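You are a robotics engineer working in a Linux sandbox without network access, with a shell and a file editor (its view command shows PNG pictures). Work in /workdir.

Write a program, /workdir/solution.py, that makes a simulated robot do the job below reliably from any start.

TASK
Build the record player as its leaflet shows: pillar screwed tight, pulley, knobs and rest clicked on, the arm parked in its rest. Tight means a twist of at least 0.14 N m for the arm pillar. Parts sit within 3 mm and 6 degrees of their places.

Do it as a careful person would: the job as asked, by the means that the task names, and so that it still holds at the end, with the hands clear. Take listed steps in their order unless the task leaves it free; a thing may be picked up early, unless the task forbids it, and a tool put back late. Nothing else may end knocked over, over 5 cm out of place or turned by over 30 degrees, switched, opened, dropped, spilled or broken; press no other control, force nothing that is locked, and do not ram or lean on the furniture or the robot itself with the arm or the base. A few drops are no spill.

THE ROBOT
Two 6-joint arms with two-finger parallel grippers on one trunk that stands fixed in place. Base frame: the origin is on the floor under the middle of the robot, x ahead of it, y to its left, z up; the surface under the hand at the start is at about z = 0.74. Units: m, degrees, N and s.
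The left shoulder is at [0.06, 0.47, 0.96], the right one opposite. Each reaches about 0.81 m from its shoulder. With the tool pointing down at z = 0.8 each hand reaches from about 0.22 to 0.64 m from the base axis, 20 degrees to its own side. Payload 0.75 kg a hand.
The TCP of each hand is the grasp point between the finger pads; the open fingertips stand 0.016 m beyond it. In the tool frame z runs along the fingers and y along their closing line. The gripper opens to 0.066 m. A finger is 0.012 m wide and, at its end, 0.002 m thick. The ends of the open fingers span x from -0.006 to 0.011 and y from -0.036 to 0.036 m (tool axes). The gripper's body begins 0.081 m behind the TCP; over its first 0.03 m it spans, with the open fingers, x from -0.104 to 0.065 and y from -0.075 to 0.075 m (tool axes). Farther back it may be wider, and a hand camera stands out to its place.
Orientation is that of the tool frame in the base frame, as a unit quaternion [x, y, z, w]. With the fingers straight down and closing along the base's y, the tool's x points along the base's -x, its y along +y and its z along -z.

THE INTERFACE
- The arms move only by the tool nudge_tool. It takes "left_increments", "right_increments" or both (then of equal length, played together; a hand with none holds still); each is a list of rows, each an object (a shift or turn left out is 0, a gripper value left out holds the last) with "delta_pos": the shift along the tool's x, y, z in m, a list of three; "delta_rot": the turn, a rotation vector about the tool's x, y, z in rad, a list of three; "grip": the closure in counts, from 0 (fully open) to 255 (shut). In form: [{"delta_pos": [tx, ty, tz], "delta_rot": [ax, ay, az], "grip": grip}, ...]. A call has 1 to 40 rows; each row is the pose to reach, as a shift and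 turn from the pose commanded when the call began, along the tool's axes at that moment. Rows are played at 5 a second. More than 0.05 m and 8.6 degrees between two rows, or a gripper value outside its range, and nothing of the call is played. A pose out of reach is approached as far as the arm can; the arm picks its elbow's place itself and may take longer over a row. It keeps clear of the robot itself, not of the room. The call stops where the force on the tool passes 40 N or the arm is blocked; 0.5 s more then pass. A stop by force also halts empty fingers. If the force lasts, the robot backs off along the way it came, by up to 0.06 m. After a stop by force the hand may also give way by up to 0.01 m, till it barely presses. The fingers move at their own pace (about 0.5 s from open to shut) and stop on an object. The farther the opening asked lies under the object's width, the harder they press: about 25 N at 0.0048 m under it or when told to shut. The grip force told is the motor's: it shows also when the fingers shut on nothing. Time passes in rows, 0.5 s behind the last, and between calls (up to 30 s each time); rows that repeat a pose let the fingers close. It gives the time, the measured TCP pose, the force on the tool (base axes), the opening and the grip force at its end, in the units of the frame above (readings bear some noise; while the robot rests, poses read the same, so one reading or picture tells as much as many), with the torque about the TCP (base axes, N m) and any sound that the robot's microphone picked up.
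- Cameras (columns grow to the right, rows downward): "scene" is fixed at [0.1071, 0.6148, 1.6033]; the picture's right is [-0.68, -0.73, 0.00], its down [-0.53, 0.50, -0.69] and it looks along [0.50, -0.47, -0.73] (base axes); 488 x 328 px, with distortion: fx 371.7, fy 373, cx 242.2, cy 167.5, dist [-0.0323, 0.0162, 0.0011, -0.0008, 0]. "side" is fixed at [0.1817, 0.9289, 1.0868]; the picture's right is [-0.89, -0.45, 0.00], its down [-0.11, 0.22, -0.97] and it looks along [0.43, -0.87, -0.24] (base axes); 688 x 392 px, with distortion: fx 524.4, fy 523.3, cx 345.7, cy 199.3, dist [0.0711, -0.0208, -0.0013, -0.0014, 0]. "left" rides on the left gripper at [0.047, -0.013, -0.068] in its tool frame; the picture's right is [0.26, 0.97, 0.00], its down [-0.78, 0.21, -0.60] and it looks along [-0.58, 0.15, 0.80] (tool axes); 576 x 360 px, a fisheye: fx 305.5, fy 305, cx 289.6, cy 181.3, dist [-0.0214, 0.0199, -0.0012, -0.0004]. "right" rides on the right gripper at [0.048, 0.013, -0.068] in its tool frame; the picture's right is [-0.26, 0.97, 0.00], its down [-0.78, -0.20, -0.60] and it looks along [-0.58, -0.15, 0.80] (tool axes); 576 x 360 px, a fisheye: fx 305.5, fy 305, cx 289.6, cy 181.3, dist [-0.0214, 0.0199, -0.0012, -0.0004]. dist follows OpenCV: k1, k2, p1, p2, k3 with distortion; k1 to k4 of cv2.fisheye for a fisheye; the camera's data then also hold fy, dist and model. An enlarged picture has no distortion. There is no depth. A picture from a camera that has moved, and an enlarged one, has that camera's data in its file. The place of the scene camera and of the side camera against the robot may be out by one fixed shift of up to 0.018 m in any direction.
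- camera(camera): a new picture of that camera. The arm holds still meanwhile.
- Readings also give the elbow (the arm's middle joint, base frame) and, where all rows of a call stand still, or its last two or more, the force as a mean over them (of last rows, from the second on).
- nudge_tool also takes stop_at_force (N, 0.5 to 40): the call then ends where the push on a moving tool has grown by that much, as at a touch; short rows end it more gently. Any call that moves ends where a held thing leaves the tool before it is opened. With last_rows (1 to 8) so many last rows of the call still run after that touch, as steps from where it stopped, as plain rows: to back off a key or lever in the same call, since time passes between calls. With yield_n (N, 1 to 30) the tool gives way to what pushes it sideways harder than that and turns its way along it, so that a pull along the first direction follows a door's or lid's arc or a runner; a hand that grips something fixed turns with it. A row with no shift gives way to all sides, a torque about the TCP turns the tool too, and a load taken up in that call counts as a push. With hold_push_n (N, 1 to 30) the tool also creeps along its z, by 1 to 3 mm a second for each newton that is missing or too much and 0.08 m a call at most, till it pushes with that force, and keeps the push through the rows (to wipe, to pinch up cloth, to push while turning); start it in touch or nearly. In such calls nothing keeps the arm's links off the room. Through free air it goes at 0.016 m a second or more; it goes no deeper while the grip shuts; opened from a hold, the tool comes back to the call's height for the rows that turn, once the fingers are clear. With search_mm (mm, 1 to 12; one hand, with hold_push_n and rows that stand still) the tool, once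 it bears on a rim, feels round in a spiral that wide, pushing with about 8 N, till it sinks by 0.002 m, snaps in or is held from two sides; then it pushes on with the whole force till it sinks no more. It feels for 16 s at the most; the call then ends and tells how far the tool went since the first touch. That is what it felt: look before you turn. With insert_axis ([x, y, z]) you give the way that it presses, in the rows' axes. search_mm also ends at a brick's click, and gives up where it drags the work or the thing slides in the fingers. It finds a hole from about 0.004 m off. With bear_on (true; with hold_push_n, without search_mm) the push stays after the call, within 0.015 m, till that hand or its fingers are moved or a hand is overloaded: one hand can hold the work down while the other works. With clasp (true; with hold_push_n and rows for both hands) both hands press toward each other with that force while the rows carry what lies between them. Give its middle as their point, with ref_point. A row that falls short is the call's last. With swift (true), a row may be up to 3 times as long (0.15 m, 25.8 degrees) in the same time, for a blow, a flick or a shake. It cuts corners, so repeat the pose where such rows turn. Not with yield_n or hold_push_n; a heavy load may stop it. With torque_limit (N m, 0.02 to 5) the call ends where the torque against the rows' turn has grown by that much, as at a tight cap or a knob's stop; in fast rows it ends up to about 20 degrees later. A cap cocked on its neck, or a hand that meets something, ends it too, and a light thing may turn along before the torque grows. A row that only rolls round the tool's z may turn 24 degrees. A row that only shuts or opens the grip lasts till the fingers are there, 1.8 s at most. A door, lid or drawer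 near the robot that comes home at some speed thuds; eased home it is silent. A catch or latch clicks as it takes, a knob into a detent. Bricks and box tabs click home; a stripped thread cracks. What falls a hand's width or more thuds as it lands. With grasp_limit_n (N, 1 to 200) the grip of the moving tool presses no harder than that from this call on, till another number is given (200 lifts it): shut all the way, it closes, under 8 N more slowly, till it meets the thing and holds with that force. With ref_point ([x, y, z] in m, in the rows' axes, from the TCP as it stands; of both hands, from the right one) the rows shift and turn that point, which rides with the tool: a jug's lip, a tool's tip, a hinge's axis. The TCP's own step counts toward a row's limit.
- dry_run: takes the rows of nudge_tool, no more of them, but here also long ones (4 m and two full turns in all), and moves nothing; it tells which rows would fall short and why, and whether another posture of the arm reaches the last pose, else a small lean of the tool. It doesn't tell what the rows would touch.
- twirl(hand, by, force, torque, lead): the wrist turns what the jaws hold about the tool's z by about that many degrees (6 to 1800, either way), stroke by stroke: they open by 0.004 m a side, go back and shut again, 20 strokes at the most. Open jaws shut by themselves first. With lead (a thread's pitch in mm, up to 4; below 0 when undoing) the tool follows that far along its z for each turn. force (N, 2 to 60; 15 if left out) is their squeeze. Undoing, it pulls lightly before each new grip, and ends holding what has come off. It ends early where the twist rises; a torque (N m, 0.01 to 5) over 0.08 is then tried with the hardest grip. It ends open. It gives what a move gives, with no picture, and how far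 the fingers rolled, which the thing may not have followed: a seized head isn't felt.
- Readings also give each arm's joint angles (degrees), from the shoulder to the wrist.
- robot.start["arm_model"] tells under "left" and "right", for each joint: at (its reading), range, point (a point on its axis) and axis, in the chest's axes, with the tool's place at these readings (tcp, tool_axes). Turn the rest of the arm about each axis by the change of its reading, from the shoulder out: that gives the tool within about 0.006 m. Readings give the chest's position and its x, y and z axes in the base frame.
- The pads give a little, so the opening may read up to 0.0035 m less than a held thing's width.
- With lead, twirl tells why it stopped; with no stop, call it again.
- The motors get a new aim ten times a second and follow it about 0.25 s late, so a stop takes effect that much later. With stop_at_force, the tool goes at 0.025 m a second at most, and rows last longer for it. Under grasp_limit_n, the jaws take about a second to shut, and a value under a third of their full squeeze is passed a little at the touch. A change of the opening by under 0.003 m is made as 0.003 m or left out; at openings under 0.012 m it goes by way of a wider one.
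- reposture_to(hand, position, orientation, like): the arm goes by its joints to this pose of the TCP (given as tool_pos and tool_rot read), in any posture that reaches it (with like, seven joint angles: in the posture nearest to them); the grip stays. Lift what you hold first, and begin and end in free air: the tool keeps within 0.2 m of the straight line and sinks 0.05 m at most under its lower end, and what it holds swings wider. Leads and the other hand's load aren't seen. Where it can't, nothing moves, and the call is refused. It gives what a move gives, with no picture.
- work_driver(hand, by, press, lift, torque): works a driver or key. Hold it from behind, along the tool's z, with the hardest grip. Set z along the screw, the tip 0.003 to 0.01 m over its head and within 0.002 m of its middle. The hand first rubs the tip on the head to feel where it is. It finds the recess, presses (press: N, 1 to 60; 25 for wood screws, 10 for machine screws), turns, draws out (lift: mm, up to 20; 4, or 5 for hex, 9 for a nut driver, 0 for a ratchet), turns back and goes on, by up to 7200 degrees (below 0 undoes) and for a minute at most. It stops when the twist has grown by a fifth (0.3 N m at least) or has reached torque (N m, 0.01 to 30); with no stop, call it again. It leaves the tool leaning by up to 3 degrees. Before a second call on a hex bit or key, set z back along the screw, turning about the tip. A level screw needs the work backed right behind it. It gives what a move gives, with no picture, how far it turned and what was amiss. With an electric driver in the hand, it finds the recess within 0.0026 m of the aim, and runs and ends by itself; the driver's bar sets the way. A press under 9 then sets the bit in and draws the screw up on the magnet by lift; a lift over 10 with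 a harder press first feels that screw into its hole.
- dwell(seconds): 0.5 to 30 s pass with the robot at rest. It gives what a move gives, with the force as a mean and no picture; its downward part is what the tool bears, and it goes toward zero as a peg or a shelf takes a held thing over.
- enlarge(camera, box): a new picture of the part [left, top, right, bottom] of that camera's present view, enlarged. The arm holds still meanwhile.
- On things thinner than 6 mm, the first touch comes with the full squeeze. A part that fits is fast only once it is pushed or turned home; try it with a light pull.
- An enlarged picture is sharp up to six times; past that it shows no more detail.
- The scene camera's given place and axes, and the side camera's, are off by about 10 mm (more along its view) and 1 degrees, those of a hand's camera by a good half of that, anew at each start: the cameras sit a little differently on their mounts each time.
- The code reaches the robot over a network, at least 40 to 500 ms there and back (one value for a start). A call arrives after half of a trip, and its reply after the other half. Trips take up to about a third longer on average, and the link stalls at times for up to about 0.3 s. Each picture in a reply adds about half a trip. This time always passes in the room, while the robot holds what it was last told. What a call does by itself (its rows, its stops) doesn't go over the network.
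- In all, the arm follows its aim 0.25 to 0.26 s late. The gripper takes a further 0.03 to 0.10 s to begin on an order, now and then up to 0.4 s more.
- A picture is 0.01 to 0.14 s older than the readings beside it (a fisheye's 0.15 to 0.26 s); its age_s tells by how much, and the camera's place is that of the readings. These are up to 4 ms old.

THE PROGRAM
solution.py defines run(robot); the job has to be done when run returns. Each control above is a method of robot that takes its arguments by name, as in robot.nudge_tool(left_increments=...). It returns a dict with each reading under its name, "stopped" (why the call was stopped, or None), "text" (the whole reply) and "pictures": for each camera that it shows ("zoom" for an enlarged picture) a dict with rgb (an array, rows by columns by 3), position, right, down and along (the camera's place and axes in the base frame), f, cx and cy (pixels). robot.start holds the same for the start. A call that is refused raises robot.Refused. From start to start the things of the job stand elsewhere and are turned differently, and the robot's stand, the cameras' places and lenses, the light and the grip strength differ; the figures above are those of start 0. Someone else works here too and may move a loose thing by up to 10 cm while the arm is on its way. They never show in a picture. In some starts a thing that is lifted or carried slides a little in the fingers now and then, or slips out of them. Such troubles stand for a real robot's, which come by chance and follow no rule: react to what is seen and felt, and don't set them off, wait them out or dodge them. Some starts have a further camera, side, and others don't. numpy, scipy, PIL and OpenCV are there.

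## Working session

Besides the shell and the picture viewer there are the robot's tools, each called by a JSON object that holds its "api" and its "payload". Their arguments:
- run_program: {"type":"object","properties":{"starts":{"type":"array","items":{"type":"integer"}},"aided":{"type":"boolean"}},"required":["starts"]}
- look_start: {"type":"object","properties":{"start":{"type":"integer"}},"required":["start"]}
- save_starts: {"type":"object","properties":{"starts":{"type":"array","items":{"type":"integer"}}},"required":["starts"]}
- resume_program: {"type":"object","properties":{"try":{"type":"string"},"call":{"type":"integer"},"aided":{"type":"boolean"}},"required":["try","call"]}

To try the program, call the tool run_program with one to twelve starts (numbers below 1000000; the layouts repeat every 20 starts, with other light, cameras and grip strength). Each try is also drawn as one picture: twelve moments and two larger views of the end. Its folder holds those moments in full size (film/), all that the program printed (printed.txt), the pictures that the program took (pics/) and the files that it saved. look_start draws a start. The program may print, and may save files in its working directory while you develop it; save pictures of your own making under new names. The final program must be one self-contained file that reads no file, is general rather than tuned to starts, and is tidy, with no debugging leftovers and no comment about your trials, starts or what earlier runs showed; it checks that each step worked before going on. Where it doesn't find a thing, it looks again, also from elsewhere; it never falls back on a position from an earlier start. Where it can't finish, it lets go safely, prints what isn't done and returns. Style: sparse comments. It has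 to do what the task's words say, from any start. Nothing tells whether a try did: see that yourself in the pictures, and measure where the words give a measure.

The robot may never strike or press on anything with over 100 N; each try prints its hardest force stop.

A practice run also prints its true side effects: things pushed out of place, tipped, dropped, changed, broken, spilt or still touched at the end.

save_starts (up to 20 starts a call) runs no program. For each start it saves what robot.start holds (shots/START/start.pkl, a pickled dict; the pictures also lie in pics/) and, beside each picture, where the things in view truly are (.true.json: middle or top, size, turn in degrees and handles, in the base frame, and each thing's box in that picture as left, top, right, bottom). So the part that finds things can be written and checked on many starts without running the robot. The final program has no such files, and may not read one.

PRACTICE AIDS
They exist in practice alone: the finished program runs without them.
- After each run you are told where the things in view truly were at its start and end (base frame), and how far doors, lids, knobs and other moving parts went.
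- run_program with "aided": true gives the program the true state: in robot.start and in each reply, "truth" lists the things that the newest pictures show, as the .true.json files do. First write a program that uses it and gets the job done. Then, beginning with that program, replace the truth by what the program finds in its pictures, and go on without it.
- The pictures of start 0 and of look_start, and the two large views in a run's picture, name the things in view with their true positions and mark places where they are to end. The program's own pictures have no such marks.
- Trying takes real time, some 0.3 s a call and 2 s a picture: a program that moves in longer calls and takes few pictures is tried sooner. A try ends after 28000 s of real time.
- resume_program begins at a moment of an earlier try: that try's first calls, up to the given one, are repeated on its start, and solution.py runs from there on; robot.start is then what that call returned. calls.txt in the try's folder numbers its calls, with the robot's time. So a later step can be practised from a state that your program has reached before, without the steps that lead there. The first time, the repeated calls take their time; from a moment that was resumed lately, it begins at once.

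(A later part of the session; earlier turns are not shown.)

```bash
cd /workdir && sed -n 660,1130p solution.py
```

```text
UPPER_ARM, FOREARM, HAND, ELBOW_SET = 0.30589, 0.29993, 0.19982, 11.31
FULL_OPENING = 0.066
TIP = np.array([3.6, 0, 16]) * MM
STIFFNESS = np.array([75, 310, 300, 48, 80, 20])
WIDE = (118, 0, 458, 310)
OPEN_HAND = np.vstack([finger_cloud(FULL_OPENING), body_cloud(FULL_OPENING)])
DOWN = np.diag([-1.0, 1.0, -1.0])


def spin(axis, degrees):
    """Rotations about a base axis (1 for y, 2 for z), for any array of angles."""
    c, s = np.cos(np.radians(degrees)), np.sin(np.radians(degrees))
    i, j = (2, 0) if axis == 1 else (0, 1)
    R = np.zeros(np.shape(degrees) + (3, 3))
    R[..., axis, axis], R[..., i, i], R[..., j, j], R[..., i, j], R[..., j, i] = 1, c, c, -s, s
    return R


def tool_pose(shoulder, q):
    q = np.asarray(q, float)
    waist = spin(2, q[..., 0])
    forearm = waist @ spin(1, q[..., 1] + q[..., 2])
    M = np.zeros(q.shape[:-1] + (4, 4))
    M[..., :3, :3] = forearm @ spin(2, q[..., 3]) @ spin(1, q[..., 4]) @ spin(2, q[..., 5])
    M[..., :3, 3] = (shoulder + UPPER_ARM * (waist @ spin(1, q[..., 1] + ELBOW_SET))[..., 2]
                     + FOREARM * forearm[..., 2] + HAND * M[..., :3, 2])
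    M[..., 3, 3] = 1
    return M


def joint_angles(shoulder, M):
    """The joint angles with the elbow up and the forearm rolled least, and the wrist's distance from the shoulder."""
    w = M[..., :3, 3] - HAND * M[..., :3, 2] - shoulder
    d = norm(w, axis=-1)
    waist = np.degrees(np.arctan2(w[..., 1], w[..., 0]))
    slope = np.degrees(np.arccos(w[..., 2] / d))
    upper, fore = (slope + sign * np.degrees(np.arccos(np.clip((a * a + d * d - b * b) / (2 * a * d), -1, 1)))
                   for sign, a, b in ((-1, UPPER_ARM, FOREARM), (1, FOREARM, UPPER_ARM)))
    Q = np.swapaxes(spin(2, waist) @ spin(1, fore), -1, -2) @ M[..., :3, :3]
    s = np.where(Q[..., 0, 2] < 0, -1, 1)
    wrist = np.degrees([np.arctan2(s * Q[..., 1, 2], s * Q[..., 0, 2]), s * np.arccos(np.clip(Q[..., 2, 2], -1, 1)),
                        np.arctan2(s * Q[..., 2, 1], -s * Q[..., 2, 0])])
    return np.stack([waist, upper - ELBOW_SET, fore - upper + ELBOW_SET, *wrist], -1), d


def jacobian(shoulder, q, point):
    """How a point of the tool shifts and the tool turns for each radian of each joint."""
    here, there = tool_pose(shoulder, q), tool_pose(shoulder, q + np.degrees(1e-6) * np.eye(6))
    return np.array([np.r_[apply(M, point) - apply(here, point), rotvec(M[:3, :3] @ here[:3, :3].T)] for M in there]).T / 1e-6


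def backlash(q):
    """How far each joint's command may stray before friction lets it follow, in degrees."""
    return np.array([0.1, 0.5 + 0.011 * np.clip(q[1], 0, 45), 0.24, 0.1, 0.15, 0.1])


def straight(A, B, stride=0.03, degrees=7.0):
    distance, turned = apart(A, B)
    n = int(max(1, np.ceil(distance / stride), np.ceil(turned / degrees)))
    r = rotvec(A[:3, :3].T @ B[:3, :3])
    return [frame(A[:3, :3] @ rot(r * i / n), A[:3, 3] + (B[:3, 3] - A[:3, 3]) * i / n) for i in range(1, n + 1)]


class Arm:
    """One arm with its camera. Poses are true ones: the joints' offsets and the camera's seat are taken out."""

    def __init__(self, robot, side, readings):
        self.robot, self.side, self.readings = robot, side, readings
        self.sign = 1 if side == "left" else -1
        self.shoulder = np.array([0.06, 0.47 * self.sign, 0.96])
        self.lens = View(robot.start["pictures"][side])
        self.offsets = np.zeros(6)
        self.seat_error = np.zeros(6)
        self.seats = [inv(self.read()) @ self.lens.told]
        self.command, self.slack, self.sag = self.read(), np.zeros(6), np.zeros(6)
        self.heard, self.green = "", None
        self.load, self.held, self.pinch = None, None, FULL_OPENING

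    def __getitem__(self, key):
        return np.array(self.readings[f"{self.side}_{key}"])

    def read(self):
        return frame(Rotation.from_quat(self["tool_rot"]).as_matrix(), self["tool_pos"])

    def angles(self, read):
        return joint_angles(self.shoulder, read)[0]

    def correction(self, read, offsets=None):
        q = self.angles(read)
        return tool_pose(self.shoulder, q + (self.offsets if offsets is None else offsets)) @ inv(tool_pose(self.shoulder, q))

    def true(self, read):
        return self.correction(read) @ read

    def as_read(self, pose):
        return self.correction(pose, -self.offsets) @ pose

    @property
    def pose(self):
        return self.true(self.read())

    @property
    def mount(self):
        seats = np.array(self.seats)
        return step(frame(Rotation.from_matrix(seats[:, :3, :3]).mean().as_matrix(), seats[:, :3, 3].mean(0)), self.seat_error)

    def cloud(self):
        """Points on the hand and what it holds."""
        if self.load is None:
            return OPEN_HAND
        return np.vstack([finger_cloud(self.pinch), body_cloud(self.pinch), apply(self.held, self.load.part.cloud)])

    def joints(self, poses):
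        q, stretch = joint_angles(self.shoulder, poses)
        return q - self.offsets, stretch

    def strain(self, poses, heavy=False):
        """A cost for how near its limits the arm is at these poses; infinite beyond them. At full stretch it is too weak for
        heavy work."""
        q, stretch = self.joints(poses)
        room = np.stack([(0.6 - stretch) / 0.025, (stretch - 0.17) / 0.05, (67 - q[..., 1]) / 8, (75 - np.abs(q[..., 3])) / 25,
                         (121 - q[..., 4]) / 10, (q[..., 4] - 12) / 12, (166 - np.abs(q[..., 5])) / 15,
                         (100 - np.abs(q[..., 0])) / 10])
        return np.where((room > 0).all(0), ((1 - room.clip(0, 1)) ** 2).sum(0)
                        + heavy * np.maximum(0, (stretch - 0.57) / 0.012) ** 2, np.inf)

    def call(self, control, **options):
        reply = getattr(self.robot, control)(**options)
        self.readings.update(reply)
        self.heard += " ".join(line for line in reply["text"].splitlines() if line.startswith("heard"))
        return reply

    def play(self, commands, grip=None, **options):
        """Run rows to these poses as the motors read them; tell why they stopped, if they did."""
        for i in range(0, len(commands), 40):
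            moves = [inv(self.command) @ M for M in commands[i:i + 40]]
            rows = [{"delta_pos": D[:3, 3].tolist(), "delta_rot": rotvec(D[:3, :3]).tolist()} for D in moves]
            if grip is not None:
                rows[0]["grip"] = int(np.clip(round(255 * (1 - grip / FULL_OPENING)), 0, 255))
            stopped = self.call("nudge_tool", **{f"{self.side}_increments": rows}, **options)["stopped"]
            path = self.angles(np.array([self.command] + commands[i:i + 40]))
            for q, change in zip(path[1:], np.diff(path, axis=0)):
                self.slack = np.clip(self.slack + change, -backlash(q), backlash(q))
            self.command = self.read() if stopped else self.command @ moves[-1]
            if stopped:
                return stopped
        return None

    def correct(self, pose, point=TIP, within=0.3 * MM):
        """One step that takes a point of the tool to where it is at a pose, allowing for the joints' friction."""
        read, goal = self.read(), self.as_read(pose)
        scale, q = np.repeat((1 / within, 1 / 0.015), 3), self.angles(read)
        miss = scale * np.r_[apply(goal, point) - apply(read, point), rotvec(goal[:3, :3] @ read[:3, :3].T)]
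        J = scale[:, None] * jacobian(self.shoulder, q, point) * np.radians(1)
        change = np.linalg.solve(J.T @ J + np.diag((0.5 + 1.5 * backlash(q)) ** 2), J.T @ miss)
        change += 0.7 * np.tanh(np.abs(change) / 0.1) ** 2 * (backlash(q) * np.sign(change) - self.slack)
        return self.play(straight(self.command,
                                  tool_pose(self.shoulder, self.angles(self.command) + change.clip(-6, 6)), 0.008, 3))

    def miss(self, pose, point=TIP):
        return apply(pose, point) - apply(self.pose, point)

    def feed(self, pose, way, point=TIP, slow=0.0, stride=2 * MM):
        """Creep up to a pose along a way, keeping to that line, in short strides over the last slow stretch; tell whether it got
        there."""
        pushes = []
        for _ in range(int(slow / stride) + 14):
            left = self.miss(pose, point) @ way
            if left < 0.7 * MM and pushes:
                return True
            asked = left if left < 1.4 * stride else np.clip(0.5 * (left - slow), stride, 0.015)
            if self.correct(shifted(pose, -way * (left - asked)), point):
                return False
            pushes.append(-self["force"] @ way)
            moved = left - self.miss(pose, point) @ way > 0.6 * asked
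            if moved and pushes[-1] < np.median(pushes) + 2:
                self.tare()
            elif pushes[-1] > max(np.median(pushes[:3]), 0) + (9 if moved else 4):
                return False
        return False

    def tare(self):
        """Note how far the joints hang from their command in free air."""
        self.sag = (self.sag + self.angles(self.command) - self.angles(self.read()) - self.slack).clip(-3, 3) / 2

    def bearing(self, q, lead, force, point):
        """The command under which the joints, leading their friction by so much, are at q with a point of the tool bearing on
        something."""
        load = np.degrees(jacobian(self.shoulder, q, point)[:3].T @ force / STIFFNESS)
        return tool_pose(self.shoulder, q + self.sag + lead + load)

    def bear(self, pose, way, force, point=TIP, stir=0.0):
        """Push along a way from a pose; with stir, feel round in circles of that width meanwhile."""
        def command(d):
            q, onward = (self.angles(self.as_read(shifted(pose, d * stir + k * (way + d)))) for k in (0, 3 * MM))
            return self.bearing(q, 0.8 * backlash(q) * np.tanh((onward - q) / 0.1), (way + 0.4 * d) * force, point)

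        across = swing(EZ, way if way[2] > 0 else -way)
        commands = straight(self.command, command(np.zeros(3)), 0.005, 3)
        commands += [command(across @ (np.cos(t), np.sin(t), 0) * min(t / 9, (18 - t) / 4, 1))
                     for t in (range(1, 19) if stir else ())]
        return self.play(commands + commands[-1:])

    def follow(self, poses, force=(0, 0, 0), point=TIP, **options):
        """Go along a path of near poses, bearing on something with a force."""
        commands, lead, last = [self.command], self.slack, self.angles(self.read())
        for q in self.angles(np.array([self.as_read(pose) for pose in poses])):
            lead, last = np.clip(lead + 8 * (q - last), -0.8 * backlash(q), 0.8 * backlash(q)), q
            commands += straight(commands[-1], self.bearing(q, lead, force, point), 0.045, 8.4)
        return self.play(commands[1:] + commands[-1:] * 2, **options)

    def relax(self):
        return self.bear(self.pose, np.zeros(3), 0)

    def grip(self, opening, **options):
        self.play([self.command], opening, **options)
        return float(self["width"])

    def sweep(self, A, B):
        """Poses between A and B with the joints turning evenly."""
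        a, b = (self.angles(self.as_read(M)) + self.offsets for M in (A, B))
        fine = tool_pose(self.shoulder, np.linspace(a, b, 41))
        lengths = np.array([apart(M, N) for M, N in zip(fine, fine[1:])]).max(0) * 40
        return list(tool_pose(self.shoulder, np.linspace(a, b, int(max(lengths / (0.028, 6.8))) + 2)))

    def view(self, box=None):
        if box is None:
            picture = self.robot.camera(camera=self.side)["pictures"][self.side]
        else:
            picture = self.robot.enlarge(camera=self.side, box=[int(round(b)) for b in box])["pictures"]["zoom"]
        view = View(picture)
        view.arm, view.read, view.width = self, self.read(), float(self["width"])
        self.seats.append(inv(view.read) @ view.told)
        return self.place(view)

    def place(self, view):
        """Give a picture of this hand its true pose, and the fingers as things in the way."""
        view.pose = step(self.correction(view.read) @ view.told, self.seat_error)
        view.tool = view.pose @ inv(self.mount)
        view.blockers, view.green, view._paints = [], self.green, None
        view.block([(solid, view.tool, 0.5 * MM) for solid in finger_solids(view.width if self.load is None else self.pinch)])
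        return view

    def sees(self, points, opening=FULL_OPENING, box=WIDE):
        """Which of these points, in the tool's frame, show past the fingers and the load."""
        uv, eye = self.lens.pixel(apply(inv(self.mount), points)), self.mount[:3, 3]
        seen = ((uv > box[:2]) & (uv < box[2:])).all(-1)
        solids = [(s, np.eye(4)) for s in finger_solids(opening)] + ([(s, self.held) for s in self.load.part.shape.solids]
                                                                     if self.load else [])
        for solid, place in solids:
            seen[seen] = ~solid.hides(apply(inv(place), eye), apply(inv(place), points[seen]), 1.5 * MM)
        return seen

    def zoom(self, point, radius):
        """An enlarged picture of what lies within a radius of a point."""
        X = apply(inv(self.pose @ self.mount), point)
        size = np.array(self.lens.rgb.shape[1::-1])
        half = np.clip(self.lens.focal[0] * np.arctan2(radius, norm(X)), size[0] / 12, size[1] / 2 - 1)
        middle = np.clip(self.lens.pixel(X), half, size - half)
        return self.view([*(middle - half), *(middle + half)])


TABLE, BOARD_TOP, PLATE = 0.74, 0.75, 0.792
PLINTH, BOARD = plinth_shape(), board_shape()
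STAND = box_shape((-100, 200), (-650, 650), (700, 885))
LEAFLET = box_shape((-520, -90), (195, 360), (-10, 260))


class Trouble(Exception):
    """A step did not go as it should."""


class Lost(Trouble):
    """A thing is not where it was."""

    def __init__(self, thing):
        super().__init__(f"the {thing.part.name} is no longer there")
        self.thing = thing


class Stuck(Trouble):
    """No grasp gets a thing to where it belongs."""

    def __init__(self, thing):
        super().__init__(f"there is no way to take the {thing.part.name}")
        self.thing = thing


def ensure(stopped):
    if stopped:
        raise Trouble(stopped)


class Relief:
    """The height of everything on the table, as a map."""
    CELL, LOW, SIZE = 1.0 * MM, np.array([0.05, -0.8]), (950, 1600)

    def __init__(self, placed):
        self.height = np.full(self.SIZE, TABLE, np.float32)
        for shape, pose in placed:
            for solid in shape.solids:
                self.lay(solid, pose)
        self._grown = {}

    def lay(self, solid, pose):
        corners = apply(pose, solid.corners)
        cells = (corners[:, :2] - self.LOW) / self.CELL
        low, high = (np.clip(c, 0, self.SIZE).astype(int) for c in (cells.min(0), cells.max(0) + 2))
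        x, y = (self.LOW[k] + np.arange(low[k], high[k]) * self.CELL for k in (0, 1))
        top, bottom = np.full((len(x), len(y)), 9.0), np.zeros((len(x), len(y)))
        for plane in solid.planes @ inv(pose):
            z = -(plane[0] * x[:, None] + plane[1] * y + plane[3]) / (plane[2] if abs(plane[2]) > 1e-6 else 1e-6)
            if plane[2] > -1e-6:
                top = np.minimum(top, z)
            else:
                bottom = np.maximum(bottom, z)
        patch = self.height[low[0]:high[0], low[1]:high[1]]
        patch[:] = np.maximum(patch, np.where(top >= bottom, top, 0))

    def under(self, points, radius=0.0):
        """The greatest height within a radius of each point."""
        k = 2 * round(radius / self.CELL) + 1
        if k not in self._grown:
            self._grown[k] = cv2.dilate(self.height,
                                        cv2.getStructuringElement(cv2.MORPH_ELLIPSE if k < 12 else cv2.MORPH_RECT, (k, k)))
        cells = np.clip(np.round((np.asarray(points)[..., :2] - self.LOW) / self.CELL).astype(int), 0, np.array(self.SIZE) - 1)
        return self._grown[k][cells[..., 0], cells[..., 1]]

    def clearance(self, poses, cloud, radius=0.0):
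        points = cloud @ np.swapaxes(poses[..., :3, :3], -1, -2) + poses[..., None, :3, 3]
        return (points[..., 2] - self.under(points, radius)).min(-1)

    def hides(self, points, eyes):
        """Whether something stands between points just over the ground and eyes."""
        lines = points[..., None, :] + unit(eyes - points)[..., None, :] * np.arange(0.012, 0.12, 0.005)[:, None]
        return (lines[..., 2] < self.under(lines, 3 * MM)).any(-1)

    def meets(self, eye, ray, above):
        """The place on the ground where a line of sight comes down to some height above it."""
        line = eye + ray * np.arange(0.05, 0.8, 0.002)[:, None]
        point = line[np.argmax(line[:, 2] < self.under(line) + above)]
        return np.r_[point[:2], self.under(point)]

    def crowding(self, poses, opening):
        """A cost for how near the hand comes to anything at these poses; infinite where it would touch."""
        fine, wide = (self.clearance(poses, finger_cloud(opening), radius) for radius in (2 * MM, 5 * MM))
        coarse = self.clearance(poses, body_cloud(opening), 9 * MM)
        cost = np.maximum(0, 1 - coarse / 0.02) + np.interp(fine / MM, (0, 1, 3), (5, 0.7, 0)) + 1.5 * (wide < 0)
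        return np.where((fine > 0) & (coarse > 4 * MM), cost, np.inf)


def lowest(poses, cloud):
    return (poses[..., 2, :3] @ cloud.T).min(-1) + poses[..., 2, 3]


def raised(arm, pose, cloud, level):
    """The pose lifted until the cloud is above a level, and drawn in as far as the arm's reach asks."""
    pose = shifted(pose, EZ * max(0, level - lowest(pose, cloud)))
    wrist = pose[:3, 3] - HAND * pose[:3, 2] - arm.shoulder
    out = norm(wrist[:2]) - np.sqrt((0.583 if arm.load and arm.load.part is PLATTER else 0.597) ** 2 - wrist[2] ** 2)
    return shifted(pose, -max(0, out) * unit(wrist * (1, 1, 0)))


def route(arm, goal, cloud, relief, floor):
    """Poses that go up, across and down to a goal, no higher than it takes."""
    for level in np.arange(floor, 0.96, 0.02):
        across = [raised(arm, M, cloud, level)
                  for M in arm.sweep(*(raised(arm, pose, cloud, level) for pose in (arm.pose, goal)))]
        if relief.clearance(np.array(across), cloud, 0.02).min() > 0.022:
            break
    poses = [arm.pose]
    for pose in across + [goal]:
        if max(np.divide(apart(poses[-1], pose), (0.5 * MM, 0.2))) > 1:
            poses += straight(poses[-1], pose, 0.035, 7.5)
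    return poses[1:] or [goal]


def viewpoints(arm, point, distance, tilts=range(-10, 50, 10), yaws=range(-135, 136, 15)):
    """Tool poses that show a point above the fingertips, with the tilt and yaw of each."""
    tilt, yaw = np.array(list(itertools.product(tilts, yaws)), float).T
    mount = arm.mount
    ray = mount[:3, :3] @ unit((0, -0.27, 1))
    poses = np.tile(np.eye(4), (len(tilt), 1, 1))
    poses[:, :3, :3] = spin(2, heading(point - arm.shoulder)) @ spin(1, -tilt) @ spin(2, yaw) @ DOWN
    poses[:, :3, 3] = point - poses[:, :3, :3] @ (mount[:3, 3] + distance * ray)
    return poses, tilt, yaw


PLATE_RIM, PLATE_SLAB = rim(122, 92, 8), box_shape((-122, 122), (-92, 92), (-1.5, 0), "cream")
PLATE_AND_PLATTER = Shape().add(PLATE_SLAB, np.eye(4)).add(platter_shape(), at(*np.multiply(BEARING, MM), 3 * MM))
BOARD_RIM, BOARD_SLAB = rim(430, 165, 8), box_shape((-430, 430), (-165, 165), (-1, 0), "green")


def board_green(views):
    """The board's colour as a camera sees it: that of the greenest quarter of the table's middle."""
    points = (0.55, 0, BOARD_TOP) + grid(1, 0.05) * (0.14, 0.4, 0)
    hues = np.vstack([sample(view.hues(), uv[None])[0, view.inside(uv)] for view in views for uv in [view.project(points)]])
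    return np.median(hues[hues[:, 0] <= np.percentile(hues[:, 0], 15)], axis=0)


def spot(view, shape, guess, reach, degrees):
    """The pose of a large, level thing by its paints, within a reach and a turn of a guess."""
    for yaws, slide in ((np.arange(-degrees, degrees + 1, 5), reach), (np.arange(-4, 5), 0.04)):
        poses = np.array([guess @ frame(turn(EZ, yaw)) for yaw in yaws])
        scores, shifts = match(view, shape, poses, guess[:3, 3], slide)
        guess = shifted(poses[scores.argmax()], shifts[scores.argmax()])
    return guess


def spot_board(scene):
    """The board's pose from afar; what is neither green nor bare table may be hiding it."""
    view, paints = copy.copy(scene), scene.paints()
    view._paints = {**paints, "open": cv2.add(paints["green"], paints["wood"]),
                    **dict.fromkeys(("grey", "red", "brass"), 0 * paints["green"])}
    return spot(view, BOARD_SLAB, frame(turn(EZ, -90), (0.55, 0, BOARD_TOP)), 0.2, 10)


def fit_plinth(view, shape, guess, reach, degrees, face=PLATE_SLAB):
    """The plinth's pose in one picture of a hand, and the share of its edges met; face is what shows of it from afar."""
    guess, plate, fits = spot(view, face, guess, reach, degrees), view.only("cream"), []
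    for farther in (0, -0.07, 0.07):
        pose = spot(view, face, shifted(guess, farther * (guess[:3, 3] - view.pose[:3, 3])), 0.04, 0)
        if face is PLATE_SLAB:
            pose = refine([plate], PLATE_RIM, pose, (45, 30, 20, 14, 9, 6), (0.02, 4))[0]
            pose = refine([view], PLATE_RIM, pose, (6, 5, 4), (0.004, 1.5), first=True)[0]
        else:
            pose = refine([view], shape, pose, (20, 14, 9, 7, 6), (0.01, 2))[0]
        for way in (pose, pose @ frame(turn(EZ, 180))) if degrees >= 90 else (pose,):
            fits.append(refine([view], shape, way, (5, 4, 3, 3, 2, 2, 1.5), (0.004, 1.5)))
    pose, met = max(fits, key=lambda fit: fit[1])
    return pose, met * min(1, len(visible_edges(view, PLATE_RIM, pose)[0]) / 45) * (angle(pose[:3, 2], EZ) < 12)


def fit_fingers(arm, views):
    """The camera's seat on the hand, from where the open fingers show."""
    shape, own = finger_edges(FULL_OPENING), [copy.copy(view) for view in views]
    for view in own:
        view.pose, view.blockers = arm.mount, []
    shifts = grid(0.024, 0.0016, (EX, EY, EZ))
    pose = frame(None, shifts[sum(scan(view, shape, np.eye(4), shifts, 3) for view in own[:3]).argmax()])
    pose, met = refine(own, shape, pose, (6, 4, 3, 2, 2, 1.5), (0.01, 0.8))
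    return offset(step(arm.mount, -arm.seat_error), inv(pose) @ arm.mount), met


def fit_board(views, guess, plinth):
    """The board's pose from the pictures of the hands."""
    level = ((0.03, 0.03, 1e-4), (0.01, 0.01, 2))
    for view in views:
        view.block([(solid, plinth, 3 * MM) for solid in PLINTH.solids[:2]])
    pose = refine([view.only("green") for view in views], BOARD_RIM, guess, (90, 60, 40, 25, 15, 9), level)[0]
    return refine(views, BOARD_RIM, pose, (6, 4, 3), level)[0]


def solve_offsets(sightings, plinth, seats):
    """Adjust the arms' joint offsets and camera seats, and the plinth's pose, until all sightings of it agree."""
    def misfit(x):
        own, pose = dict(zip(seats, x[6:].reshape(-1, 12))), step(plinth, x[:6])
        errors = [np.r_[pose[2, 3] - PLATE, pose[:2, 2]] / (0.0008, 0.015, 0.015)]
        for arm, y in own.items():
            errors += [y[:6] / (0.5, 0.5, 0.5, 2.5, 2.5, 2.5), (y[6:] - seats[arm]) / np.repeat((0.5 * MM, 0.004), 3)]
        for arm, view, seen in sightings:
            camera = step(arm.correction(view.read, own[arm][:6]) @ view.told, own[arm][6:])
            e = offset(camera @ seen, pose) / np.repeat((0.3 * MM, 0.002), 3)
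            errors.append(e / (1 + (e / 3) ** 2) ** 0.25)
        return np.concatenate(errors)

    x = least_squares(misfit, np.concatenate([np.zeros(6)] + [np.r_[arm.offsets, arm.seat_error] for arm in seats]),
                      x_scale="jac", max_nfev=25).x
    for arm, y in zip(seats, x[6:].reshape(-1, 12)):
        arm.offsets, arm.seat_error = y[:6], y[6:]
    return step(plinth, x[:6])
```

```bash
cd /workdir && sed -n 1130,1580p solution.py
```

```text
    return step(plinth, x[:6])


def pinches(point, closing, width, bite=4, tip=TIP, cost=0.0, pitch=7.5):
    """Grasps (tool pose in the part's frame, width, cost) on a point, from all round a closing line; in mm."""
    grasps = []
    for side, degrees in itertools.product((1, -1), np.arange(0, 360, pitch)):
        z = turn(closing, degrees) @ (EY if abs(closing[2]) > 1e-6 else -EZ)
        R = np.c_[np.cross(side * closing, z), side * closing, z]
        grasps.append((frame(R, (np.array(point) + bite * z) * MM - R @ tip), width * MM, cost))
    return grasps


def spins(count):
    return np.array([frame(turn(EZ, 360 * i / count)) for i in range(count)])


LEAD = 2.4 * MM
UPRIGHT, ON_SIDE, ON_FLANK, UPSIDE_DOWN = np.eye(3), turn(EX, 90), turn(EY, 90), turn(EX, 180)


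class Part:
    """A kind of part: its shape, the ways it lies and is held, how it goes onto its host, and where one that clicks is
    pressed."""

    def __init__(self, name, shape, paint, grasps, folds, lays, seats, depth, way=-EZ, host=None, crown=None):
        self.name, self.shape, self.paint, self.spins, self.host = name, shape, paint, spins(folds), host
        self.crown, self.clicks = crown, crown is not None
        self.seats = [frame(seat[:3, :3], seat[:3, 3] * MM) for seat in seats]
        self.depth, self.way, self.round, self.twins = depth * MM, way, folds > 2, []
        self.run_up = -way * (self.depth + 0.014)
        self.cloud = np.vstack([shape.corners, shape.edges(EX)[0][::9]])
        self.middle = (self.cloud.min(0) + self.cloud.max(0)) / 2
        self.radius = norm(self.cloud - self.middle, axis=1).max()
        self.waits = [self.lying(R) for R in lays[:1]], [self.lying(R) for R in lays[1:]]
        leans = [turn(EX, a) for a in ((20, 40) if len(lays) > 1 else (12, 24)) if self.round]
        self.attitudes = np.array([spun @ self.lying(R) for R in [*lays, *leans]
                                   for spun in spins(60 if self.radius > 0.05 and not self.round else 1
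                                                     if self.round and abs(R[2, 2]) > 0.99 else 24)])
        self.odds = np.where(np.arange(len(self.attitudes)) < len(self.attitudes) - 24 * len(leans), 1, 0.9)
        self.grasps, self.widths, self.costs = (np.array(x) for x in zip(*[g for g in grasps if self.allows(*g[:2])]))

    def lying(self, R):
        return frame(R, -R @ self.middle * (1, 1, 0) - (self.cloud @ R[2]).min() * EZ)

    def allows(self, grasp, width):
        """Whether the hand keeps clear of the part but for the two pads."""
        fingers = apply(grasp, (finger_cloud(width)[:, None] + grid(2 * MM, 2 * MM, (EX, EZ))[1::2]).reshape(-1, 3))
        return (min(solid.gap(fingers).min() for solid in self.shape.solids) > -0.3 * MM
                and apply(inv(grasp), self.cloud)[:, 2].min() > -0.06)

    def turned(self, A, B):
        """The angle between two poses of the part, its symmetry aside."""
        if not self.round:
            return min(apart(A, B @ spun)[1] for spun in self.spins)
        tilt = angle(A[:3, 2], B[:3, 2])
        return min(tilt, 180 - tilt) if self in REVERSIBLE else tilt


def pulley_grasps():
    return [g for z, bite, cost, pitch in ((8, 4, 0, 7.5), (9, 2, 0.5, 7.5), (3, 3, 0.8, 15), (11, 3, 0.8, 15))
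            for g in pinches((0, 0, z), EX, 13.8, bite, cost=cost, pitch=pitch)]


def pillar_grasps():
    return (pinches((0, 0, 25), EX, 22.1, 6, TIP * EZ) + pinches((0, 0, 26), EX, 22.1, 3, cost=0.4)
            + pinches((0, 0, 6.5), EX, 27, 3, cost=2, pitch=15))


def rest_grasps():
    across = itertools.product((EX, EY), ((26, 4, 0), (26, 1, 0.3), (13, 2.5, 0.5)))
    return [g for closing, (z, bite, cost) in across
            for g in pinches((0, 0, z), closing, 13.5, bite, cost=cost)] + pinches((0, 0, 23), EZ, 46, 3, cost=3)


def tone_arm_grasps():
    hub = [g for h in (0, -20, 20) for g in pinches((0, 0, 10), turn(EZ, h) @ EX, 22, cost=abs(h) / 60)]
    tube = itertools.product(((-25, 0.8), (21, 1.2)), range(0, 180, 15))
    return hub + [g for (y, cost), h in tube for g in pinches((0, y, 9.2), turn(EY, h) @ EX, 8, 3, cost=cost, pitch=10)]


def head_grasps():
    return pinches((0, -16, 0), EX, 17.8) + pinches((0, -16, 0), EY, 32, cost=0.3) + pinches((0, -16, -2), EZ, 18, cost=0.6)


PULLEY = Part("pulley", pulley_shape(), "brass", pulley_grasps(), 24, (UPRIGHT, ON_SIDE), [at(*MOTOR, 2.8)], 9.5, crown=14)
IDLER = Part("idler wheel", idler_shape(), "red", pinches((0, 0, 6.5), EX, 35.5, 3), 24,
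             (UPRIGHT, ON_SIDE), [at(*IDLER_PIN, 4)], 12.3)
KNOB = Part("knob", knob_shape(), "brass", pinches((0, 0, 9), EX, 22), 24, (UPRIGHT, ON_SIDE, UPSIDE_DOWN),
            [at(*shaft, 0.9) for shaft in KNOB_SHAFTS], 9.7, crown=16.5)
PLATTER = Part("platter", platter_shape(), "brown", pinches((0, 0, 30), EX, 38.2), 24, (UPRIGHT,), [at(*BEARING, 3)], 13.3)
PILLAR = Part("pillar", pillar_shape(), "black", pillar_grasps(), 24, (UPRIGHT, turn(EX, 98), UPSIDE_DOWN), [at(*STUD, 0)], 10.2)
REST = Part("arm rest", rest_shape(), "black", rest_grasps(), 2, (UPRIGHT, ON_SIDE, ON_FLANK, UPSIDE_DOWN),
            [at(*PEG, 0)], 8, crown=38)
TONE_ARM = Part("tone arm", tone_arm_shape(), "grey", tone_arm_grasps(), 1,
                (turn(EX, 4) @ ON_FLANK, turn(EX, 4) @ ON_FLANK.T, turn(EX, 9), turn(EX, 3) @ turn(EY, 180)),
                [at(*STUD, 32)], 12.2)
WEIGHT = Part("balance weight", weight_shape(), "brass", pinches((0, 0, 9), EX, 23.3), 24,
              (UPRIGHT, ON_SIDE), [shifted(ALONG_Y, (0, 11, 9.2))], 28.6, -EY, TONE_ARM)
HEAD = Part("pickup head", head_shape(), "red", head_grasps(), 1,
            (UPRIGHT, ON_SIDE, ON_SIDE.T, ON_FLANK, ON_FLANK.T, UPSIDE_DOWN),
            [at(0, -104.6, 9.2)], 14.8, EY, TONE_ARM)
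PARTS = [PULLEY, IDLER, KNOB, PLATTER, PILLAR, REST, TONE_ARM, WEIGHT, HEAD]
STEPS = [(part, seat) for part in PARTS for seat in part.seats]
REVERSIBLE = (PULLEY, IDLER, WEIGHT)
PILLAR.twins, KNOB.twins = ([about(part.middle, UPSIDE_DOWN)] for part in (PILLAR, KNOB))
TONE_ARM.waits = TONE_ARM.waits[0] + TONE_ARM.waits[1][:1], TONE_ARM.waits[1][2:]
TONE_ARM.twins = [about(9.2 * MM * EZ, turn(EY, a)) for a in range(30, 360, 30)]
HEAD.twins = [about(HEAD.middle, turn(EZ, 180))]
REST.twins = [about(REST.middle, turn(EZ, a) @ R) for a in (0, 90) for R in (UPRIGHT, UPSIDE_DOWN)][1:]


def likeness(views, part, pose, doubt=0.003, degrees=8):
    """The pose fitted from a near guess, and how well its edges and paints then agree with the pictures (0 to 1)."""
    pose, met = settle(views, part.shape, pose, doubt, degrees)
    return (pose,
            (met + np.mean([match(view, part.shape, pose[None], apply(pose, part.middle), 2 * MM)[0][0] for view in views])) / 2)


def polish(views, part, pose, score):
    """Try poses near a fit, and look-alike ones, for a better one."""
    tilt = min(18, 0.3 / part.radius)
    jolts = [frame(None, 2.5 * MM * d) for d in AXES] + [about(part.middle, turn(d, tilt))
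                                                         for d in AXES if not (part.round and d[2])]
    for _ in range(4):
        best = max((likeness(views, part, pose @ jolt) for jolt in jolts + part.twins), key=lambda fit: fit[1])
        if best[1] < score + 0.004:
            break
        pose, score = best
    return pose, score


def identify(views, part, place, reach, tries=6):
    """The pose of a part that lies somewhere within reach of a place on the ground, and its likeness."""
    poses = frame(None, place) @ part.attitudes
    middles = poses[:, :3, :3] @ part.middle + poses[:, :3, 3]
    centre = np.r_[place[:2], np.median(middles[:, 2])]
    scores, shifts = (np.array(x) for x in zip(*[match(view, part.shape, poses, centre, reach) for view in views]))
    taken, fits, scores = [], [(poses[0], 0.0)], scores.mean(0) * part.odds
    for k in np.argsort(-scores):
        if len(taken) == tries or scores[k] < max(0.25, 0.75 * scores.max()):
            break
        if all(part.turned(poses[k], other) > 22 for other in taken):
            taken.append(poses[k])
            seen = middles[k] + shifts[:, k]
            pose = shifted(poses[k], crossing(views, seen, seen.mean(0), 0.003) - middles[k])
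            fits.append(likeness(views, part, settle(views, part.shape, pose, 0.003, 8)[0]))
    return max(fits, key=lambda fit: fit[1])


GAP = 4 * MM
PINCH = TIP - 4 * MM * EZ
SLOPS = [(about(PINCH, turn(EZ, a) @ turn(EX, b)), np.hypot(a, b)) for a in (0, -15, 15, -30, 30, -42, 42)
         for b in (0, -12, 12, -22, 22)]
Move = collections.namedtuple("Move", "arm approach opening grasp width end final")


class Thing:
    """One part as it lies on the table or sits on the plinth."""

    def __init__(self, part, pose):
        self.part, self.pose = part, pose
        self.seat = None

    @property
    def middle(self):
        return apply(self.pose, self.part.middle)

    def put(self, pose):
        """Take a measured pose; a part that looks the same from both ends stays the way round it was."""
        reversed_ = self.part in REVERSIBLE and pose[:3, 2] @ (self.pose[:3, 2] + 0.5 * EZ) < 0
        self.pose = pose @ about(self.part.middle, UPSIDE_DOWN) if reversed_ else pose


class Bench:
    """What is known of the table, and how the arms can move a thing about on it."""

    def __init__(self, arms):
        self.arms, self.things, self.ghosts, self.flops, self.stuck = arms, [], [], [], []
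        self.board = self.plinth = None

    def place_plinth(self, pose):
        self.plinth = pose
        for thing in self.things:
            if thing.seat is not None:
                thing.pose = pose @ thing.seat

    def fitted(self, part):
        return [thing for thing in self.things if thing.part is part and thing.seat is not None]

    def loose(self):
        return [thing for thing in self.things if thing.seat is None]

    def missing(self):
        return [part for part in PARTS if sum(thing.part is part for thing in self.things) < len(part.seats)]

    def misfit(self, thing, seat):
        """How far a thing is short of a seat, how far beside its pin, and how far turned."""
        part, host = thing.part, self.host(thing.part)
        off, way = apply(host @ seat, part.middle) - thing.middle, host[:3, :3] @ part.way
        return off @ way, norm(np.cross(off, way)), part.turned(thing.pose, host @ seat)

    def threaded(self, thing):
        """Whether a thing already sits on its pin."""
        part = thing.part
        misfits = [self.misfit(thing, seat) for seat in part.seats if part is not TONE_ARM
                   and (part.host is None or self.fitted(part.host))]
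        return any(-5 * MM < short < part.depth - 1.7 * MM and beside < 6.5 * MM and turned < 12
                   for short, beside, turned in misfits)

    def settle_in(self, thing, seat):
        thing.pose = self.host(thing.part) @ seat
        thing.seat = inv(self.plinth) @ thing.pose

    def host(self, part):
        """The pose of what a part goes onto."""
        return self.plinth if part.host is None else self.fitted(part.host)[0].pose

    def built(self, without=None):
        shape = Shape().add(PLINTH, np.eye(4))
        for thing in self.things:
            if thing.seat is not None and thing is not without:
                shape.add(thing.part.shape, thing.seat)
        return shape

    def placed(self, without=None):
        fixed = [(STAND, np.eye(4)), (BOARD, self.board), (LEAFLET, self.board), (PLINTH, self.plinth)]
        return [(shape, pose) for shape, pose in fixed if pose is not None] + [(t.part.shape, t.pose)
                                                                               for t in self.things if t is not without]

    def relief(self, without=None):
        return Relief(self.placed(without))

    def grounded(self, thing, relief):
        """The thing's pose with the height set right, where it lies about on the ground as mapped."""
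        gap = relief.clearance(thing.pose, thing.part.cloud)
        return shifted(thing.pose, -gap * EZ) if abs(gap) < 7 * MM and thing.seat is None else thing.pose

    def qualms(self, tools):
        """A cost for tool poses like those at which a grasp has failed."""
        return sum(4 * (norm(tools[..., :3, 3] - flop[:3, 3], axis=-1) < 0.02)
                   * np.exp(6 * ((tools[..., :3, :3] * flop[:3, :3]).sum((-1, -2)) - 3)) for flop in self.flops)

    def efforts(self, part, poses, relief, slop=np.eye(4), spread=0.0, run_up=(0, 0, 0)):
        """For each pose of a part, arm and grasp: the least cost over the part's spins, and that spin."""
        if len(poses) > 8:
            batches = [self.efforts(part, poses[i:i + 8], relief, slop, spread, run_up) for i in range(0, len(poses), 8)]
            return tuple(np.concatenate(x) for x in zip(*batches))
        tools = (poses[:, None] @ part.spins)[:, :, None] @ (part.grasps @ slop)
        downward = (tools[..., 2, 2] < -0.3) & (np.abs(tools[..., 2, 1]) < 0.87)
        costs = np.full((len(self.arms),) + downward.shape, np.inf)
        for arm, cost in zip(self.arms, costs):
            P = tools[downward]
            strain = arm.strain(np.array([P, frame(None, run_up) @ P]), part in (PLATTER, WEIGHT)).max(0)
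            cost[downward] = strain + 2 * (1 + P[:, 2, 2]) + 0.1 * (arm.joints(P)[0][:, 5] / 90) ** 2
        for width in np.unique(part.widths):
            k = np.isfinite(costs).any(0) & (part.widths == width)
            costs[:, k] += relief.crowding(tools[k], width + 2 * GAP + spread) + self.qualms(tools[k])
        costs = costs.swapaxes(0, 1) + part.costs
        return costs.min(2), costs.argmin(2)

    def berths(self, part, relief, lay):
        """Poses in which the part lies one way on free, level ground, turned in every way, near each of some handy places."""
        points = (0.45, 0, 0) + grid(0.5, 0.015)
        points = points[np.abs(points[:, 0] - 0.46) < 0.16]
        points[:, 2] = relief.under(points)
        points = points[relief.under(points, 0.02) < np.minimum(points[:, 2], self.board[2, 3]) + 1.5 * MM]
        wanted = [(0.33, 0), (0.47, 0)] + [(x, side * y) for side in (1, -1) for x, y in ((0.45, 0.15), (0.4, 0.3), (0.52, 0.33))]
        outline, poses = apply(lay, part.cloud[::len(part.cloud) // 50]), []
        for spun in spins(24)[:24 // len(part.spins) if abs(lay[2, 2]) > 0.99 else 24]:
            places = points[:, None] + apply(spun, outline)
            lowest_ground = np.min([relief.under(places + 0.012 * d).min(1) for d in spins(4)[:, :3, 0]], axis=0)
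            free = points[(relief.under(places, 0.02).max(1) < lowest_ground + 3 * MM) & (places[..., 0].min(1) > 0.29)]
            poses += [frame(spun[:3, :3], free[k]) @ lay
                      for k in {norm(free[:, :2] - w, axis=1).argmin() for w in wanted if len(free)}]
        return poses

    def stages(self, part, relief, lays):
        """Poses in which a part can wait for another grasp, and what it costs to use each."""
        found = [(pose, 1.5 + 2 * (part.round and abs(lay[2, 2]) < 0.99) + 0.7 * (lowest(pose, part.cloud) < TABLE + 0.004))
                 for lay in lays for pose in self.berths(part, relief, lay)]
        if part is TONE_ARM and self.fitted(PILLAR) and lays is part.waits[0]:
            poses = self.plinth @ part.seats[0] @ spins(24)
            found += [(pose, 1.5)
                      for pose in poses[relief.clearance(poses, part.cloud[part.cloud[:, 1] < -0.02], 4 * MM) > 3 * MM]]
        return np.array([pose for pose, _ in found]).reshape(-1, 4, 4), np.array([cost for _, cost in found])

    def starts(self, thing, relief):
        """For each arm and grasp: the least cost of taking the thing where it lies, the tool's pose on it and the opening for
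        that. Fingers that come askew turn the thing as they shut."""
        part, pose = thing.part, self.grounded(thing, relief)
        slops, askew = (np.array(x) for x in zip(*SLOPS))
        costs, spun = (np.concatenate(x)
                       for x in zip(*[self.efforts(part, pose[None], relief, slop, 0.4 * MM * a) for slop, a in SLOPS]))
        costs += (askew * (0.05 + part.radius))[:, None, None]
        k = costs.argmin(0)
        return (costs.min(0), part.spins[np.take_along_axis(spun, k[None], 0)[0]] @ part.grasps @ slops[k],
                part.widths + 2 * GAP + 0.4 * MM * askew[k])

    def plan(self, thing, poses, run_up=(0, 0, 0)):
        """The next move that brings a thing nearer one of these poses, by way of other places and grasps where it has to."""
        part, relief, goals = thing.part, self.relief(thing), len(poses)
        if not goals:
            raise Stuck(thing)
        start, approaches, openings = self.starts(thing, relief)
        togo, tolls = np.zeros(goals), np.zeros(0)
        costs, spun = self.efforts(part, poses, relief, run_up=run_up)
        lean = np.degrees(np.arccos(np.clip(-poses[:, None, 2, :3] @ part.grasps[:, :3, 2].T, -1, 1)))
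        costs += (lean / {PILLAR: 6, PLATTER: 15}.get(part, 35)) ** 2
        for lays, enough in zip(part.waits, (1.5, 5)):
            if (start + costs + togo[:, None, None]).min() > enough and np.isfinite(start.min()) and not self.threaded(thing):
                stages, fees = self.stages(part, relief, lays)
                poses, togo, tolls = np.concatenate([poses, stages]), np.r_[togo, fees + np.inf], np.r_[tolls, fees]
                costs, spun = (np.concatenate(x) for x in zip((costs, spun), self.efforts(part, stages, relief)))
                for _ in range(4):
                    togo[goals:] = (costs[goals:] + (costs + togo[:, None, None]).min(0)).min((1, 2), initial=np.inf) + tolls
        total = start + costs + togo[:, None, None]
        if not np.isfinite(total.min()):
            raise Stuck(thing)
        k, i, g = np.unravel_index(total.argmin(), total.shape)
        move = Move(self.arms[i], approaches[i, g], openings[i, g], part.grasps[g], part.widths[g],
                    poses[k] @ part.spins[spun[k, i, g]], k < goals)
        return move


def haunting(ghosts, part, pose):
    """How often a part was sought in vain near a pose."""
    return sum(ghost.part is part and norm(ghost.middle - apply(pose, part.middle)) < 0.035 for ghost in ghosts)


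class Eyes(Bench):
    """Moving the hands about, and finding things with their cameras."""

    def __init__(self, robot):
        readings = dict(robot.start)
        super().__init__([Arm(robot, side, readings) for side in ("left", "right")])
        self.robot, self.active = robot, None

    def nearest_arm(self, point):
        return min(self.arms, key=lambda arm: norm(arm.shoulder - point))

    def park(self, arm):
        self.go(arm, frame(turn(EZ, -20 * arm.sign) @ DOWN, (0.33, 0.42 * arm.sign, 1.0)))
        self.active = None

    def go(self, arm, pose, opening=None):
        """Travel to a pose over everything on the table, once the other arm is out of the way."""
        if self.active not in (None, arm):
            self.park(self.active)
        self.active = arm
        for _ in range(3):
            ensure(arm.follow(route(arm, pose, arm.cloud(), self.relief(arm.load), 0.865 if arm.load is None else 0.805),
                              grip=opening))
            if max(np.divide(apart(arm.pose, pose), (0.02, 4))) < 1:
                return arm.tare()
            arm.command, arm.slack = arm.read(), np.zeros(6)
        raise Trouble("the arm does not get where it is sent")

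    def overlook(self, arm, point, distance, yaw=0, tilt=15):
        """The tool pose nearest a wanted yaw and tilt from which a point shows at some distance, or None."""
        poses, tilts, yaws = viewpoints(arm, point, distance)
        cost = 3 * arm.strain(poses) + ((yaws - yaw) / 30) ** 2 + ((tilts - tilt) / 20) ** 2
        cost[self.relief(arm.load).clearance(poses, arm.cloud(), 0.03) < 0.04] = np.inf
        return poses[cost.argmin()] if np.isfinite(cost.min()) else None

    def wide_view(self, arm, pose):
        self.go(arm, pose, None if arm.load else FULL_OPENING)
        view = arm.view(WIDE)
        if arm.green is None:
            arm.green = board_green([view])
            arm.seat_error = fit_fingers(arm, [view])[0]
            arm.place(view)
        return view

    def find_plinth(self, arm, degrees=90):
        """Look for the plinth as a whole, where it was and then elsewhere; gives a picture that has it in the middle."""
        shape, face = self.built(), PLATE_AND_PLATTER if self.fitted(PLATTER) else PLATE_SLAB
        for tries, (shift, yaw) in enumerate(itertools.product(((0, 0), (-0.12, 0), (0, 0.15), (0, -0.15), (0.12, 0)),
                                                               (0, 60 * arm.sign))):
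            guess = shifted(self.plinth, (*shift, 0))
            for _ in range(2):
                standpoint = self.overlook(arm, guess[:3, 3], 0.33, yaw)
                if standpoint is None:
                    break
                view = self.wide_view(arm, standpoint)
                pose, met = fit_plinth(view, shape, guess, 0.15, degrees, face)
                if apart(pose, guess)[0] < 0.08:
                    if met < max(0.47, 0.55 - 0.02 * tries) + 0.04 * (not self.things):
                        break
                    self.place_plinth(pose)
                    return view
                guess = frame(turn(EZ, heading(pose[:3, 0])), (*pose[:2, 3], PLATE))
        raise Trouble("the plinth is not to be found")

    def orient(self):
        """Find the board and the plinth, and calibrate both arms on the plinth; gives the pictures taken."""
        for arm in self.arms:
            self.park(arm)
            arm.green, arm.offsets, arm.seat_error = None, np.zeros(6), np.zeros(6)
        scene = View(self.robot.camera(camera="scene")["pictures"]["scene"])
        scene.green = board_green([scene])
        self.board = spot_board(scene)
        scene.block([(LEAFLET.solids[0], self.board, 0)])
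        if self.plinth is None:
            self.plinth = spot(scene, PLATE_SLAB, frame(None, (*self.board[:2, 3], PLATE)), 0.14, 90)
        sightings, seats, taken = [], {}, {}
        for arm in sorted(self.arms, key=lambda arm: norm(arm.shoulder - self.plinth[:3, 3])):
            views = taken[arm] = [self.find_plinth(arm)]
            seats[arm] = arm.seat_error
            sightings.append((arm, views[0], inv(views[0].pose) @ self.plinth))
            for yaw, tilt, distance in ((-60, 30, 0.27), (-120, 10, 0.3), (60, 30, 0.27), (120, 10, 0.3), (0, 0, 0.26)):
                self.plinth = solve_offsets(sightings, self.plinth, seats)
                pose = self.overlook(arm, self.plinth[:3, 3], distance, yaw, tilt)
                if pose is not None:
                    views.append(self.wide_view(arm, pose))
                    pose, met = fit_plinth(views[-1], PLINTH, self.plinth, 0.06, 5)
                    if met > 0.58:
                        sightings.append((arm, views[-1], inv(views[-1].pose) @ pose))
            arm.green, seats[arm] = board_green(views), fit_fingers(arm, views)[0]
            self.plinth = solve_offsets(sightings, self.plinth, seats)
        if min(sum(seer is arm for seer, _, _ in sightings) for arm in self.arms) < 3:
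            raise Trouble("the plinth does not show well enough")
        views = [arm.place(view) for arm in taken for view in taken[arm]]
        self.board = fit_board(views, self.board, self.plinth)
        return views

    def screen(self, view, without=None):
        """Let the known things in a picture hide what lies behind them."""
        reach = np.arange(0.03, 0.7, 0.01)
        axis, spread = view.pose[:3, 3] + np.outer(reach, view.pose[:3, 2]), norm(view.centre / view.focal)
        known = {id(solid) + pose.sum() for solid, pose, _ in view.blockers}
        view.block([(solid, pose, -0.8 * MM) for shape, pose in self.placed(without)[1:]
                    for solid in shape.solids if solid.paint != "green"
                    and id(solid) + pose.sum() not in known
                    and (solid.gap(apply(inv(pose), axis)) < reach * spread + 0.005).any()])
        return view

    def survey(self, views=(), near=None):
        """Look over the table, from new places each time, until no part is missing."""
        relief, views = self.relief(), list(views)
        cells = (0.52, 0, 0) + grid(0.72, 0.02)
        cells[:, 2] = relief.under(cells)
        cells = cells[(np.abs(cells[:, 0] - 0.52) < 0.31) & (cells[:, 2] < PLATE + 0.01)] + 0.004 * EZ
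        worth = (np.exp(-(self.off_board(cells) / 0.09) ** 2) if near is None
                 else np.exp(-(norm(cells - near, axis=1) / 0.13) ** 2))
        options, seen = [], []
        for x, y, yaw in itertools.product((0.3, 0.42, 0.54, 0.66), np.arange(-0.55, 0.6, 0.1), (-45, 0, 45)):
            arm = self.nearest_arm((x, y, 0))
            poses, tilts, _ = viewpoints(arm, np.array((x, y, BOARD_TOP)), 0.34, yaws=(yaw,))
            cost = (arm.strain(poses) + ((tilts - 15) / 25) ** 2
                    + np.where(relief.clearance(poses, OPEN_HAND, 0.03) > 0.04, 0, np.inf))
```

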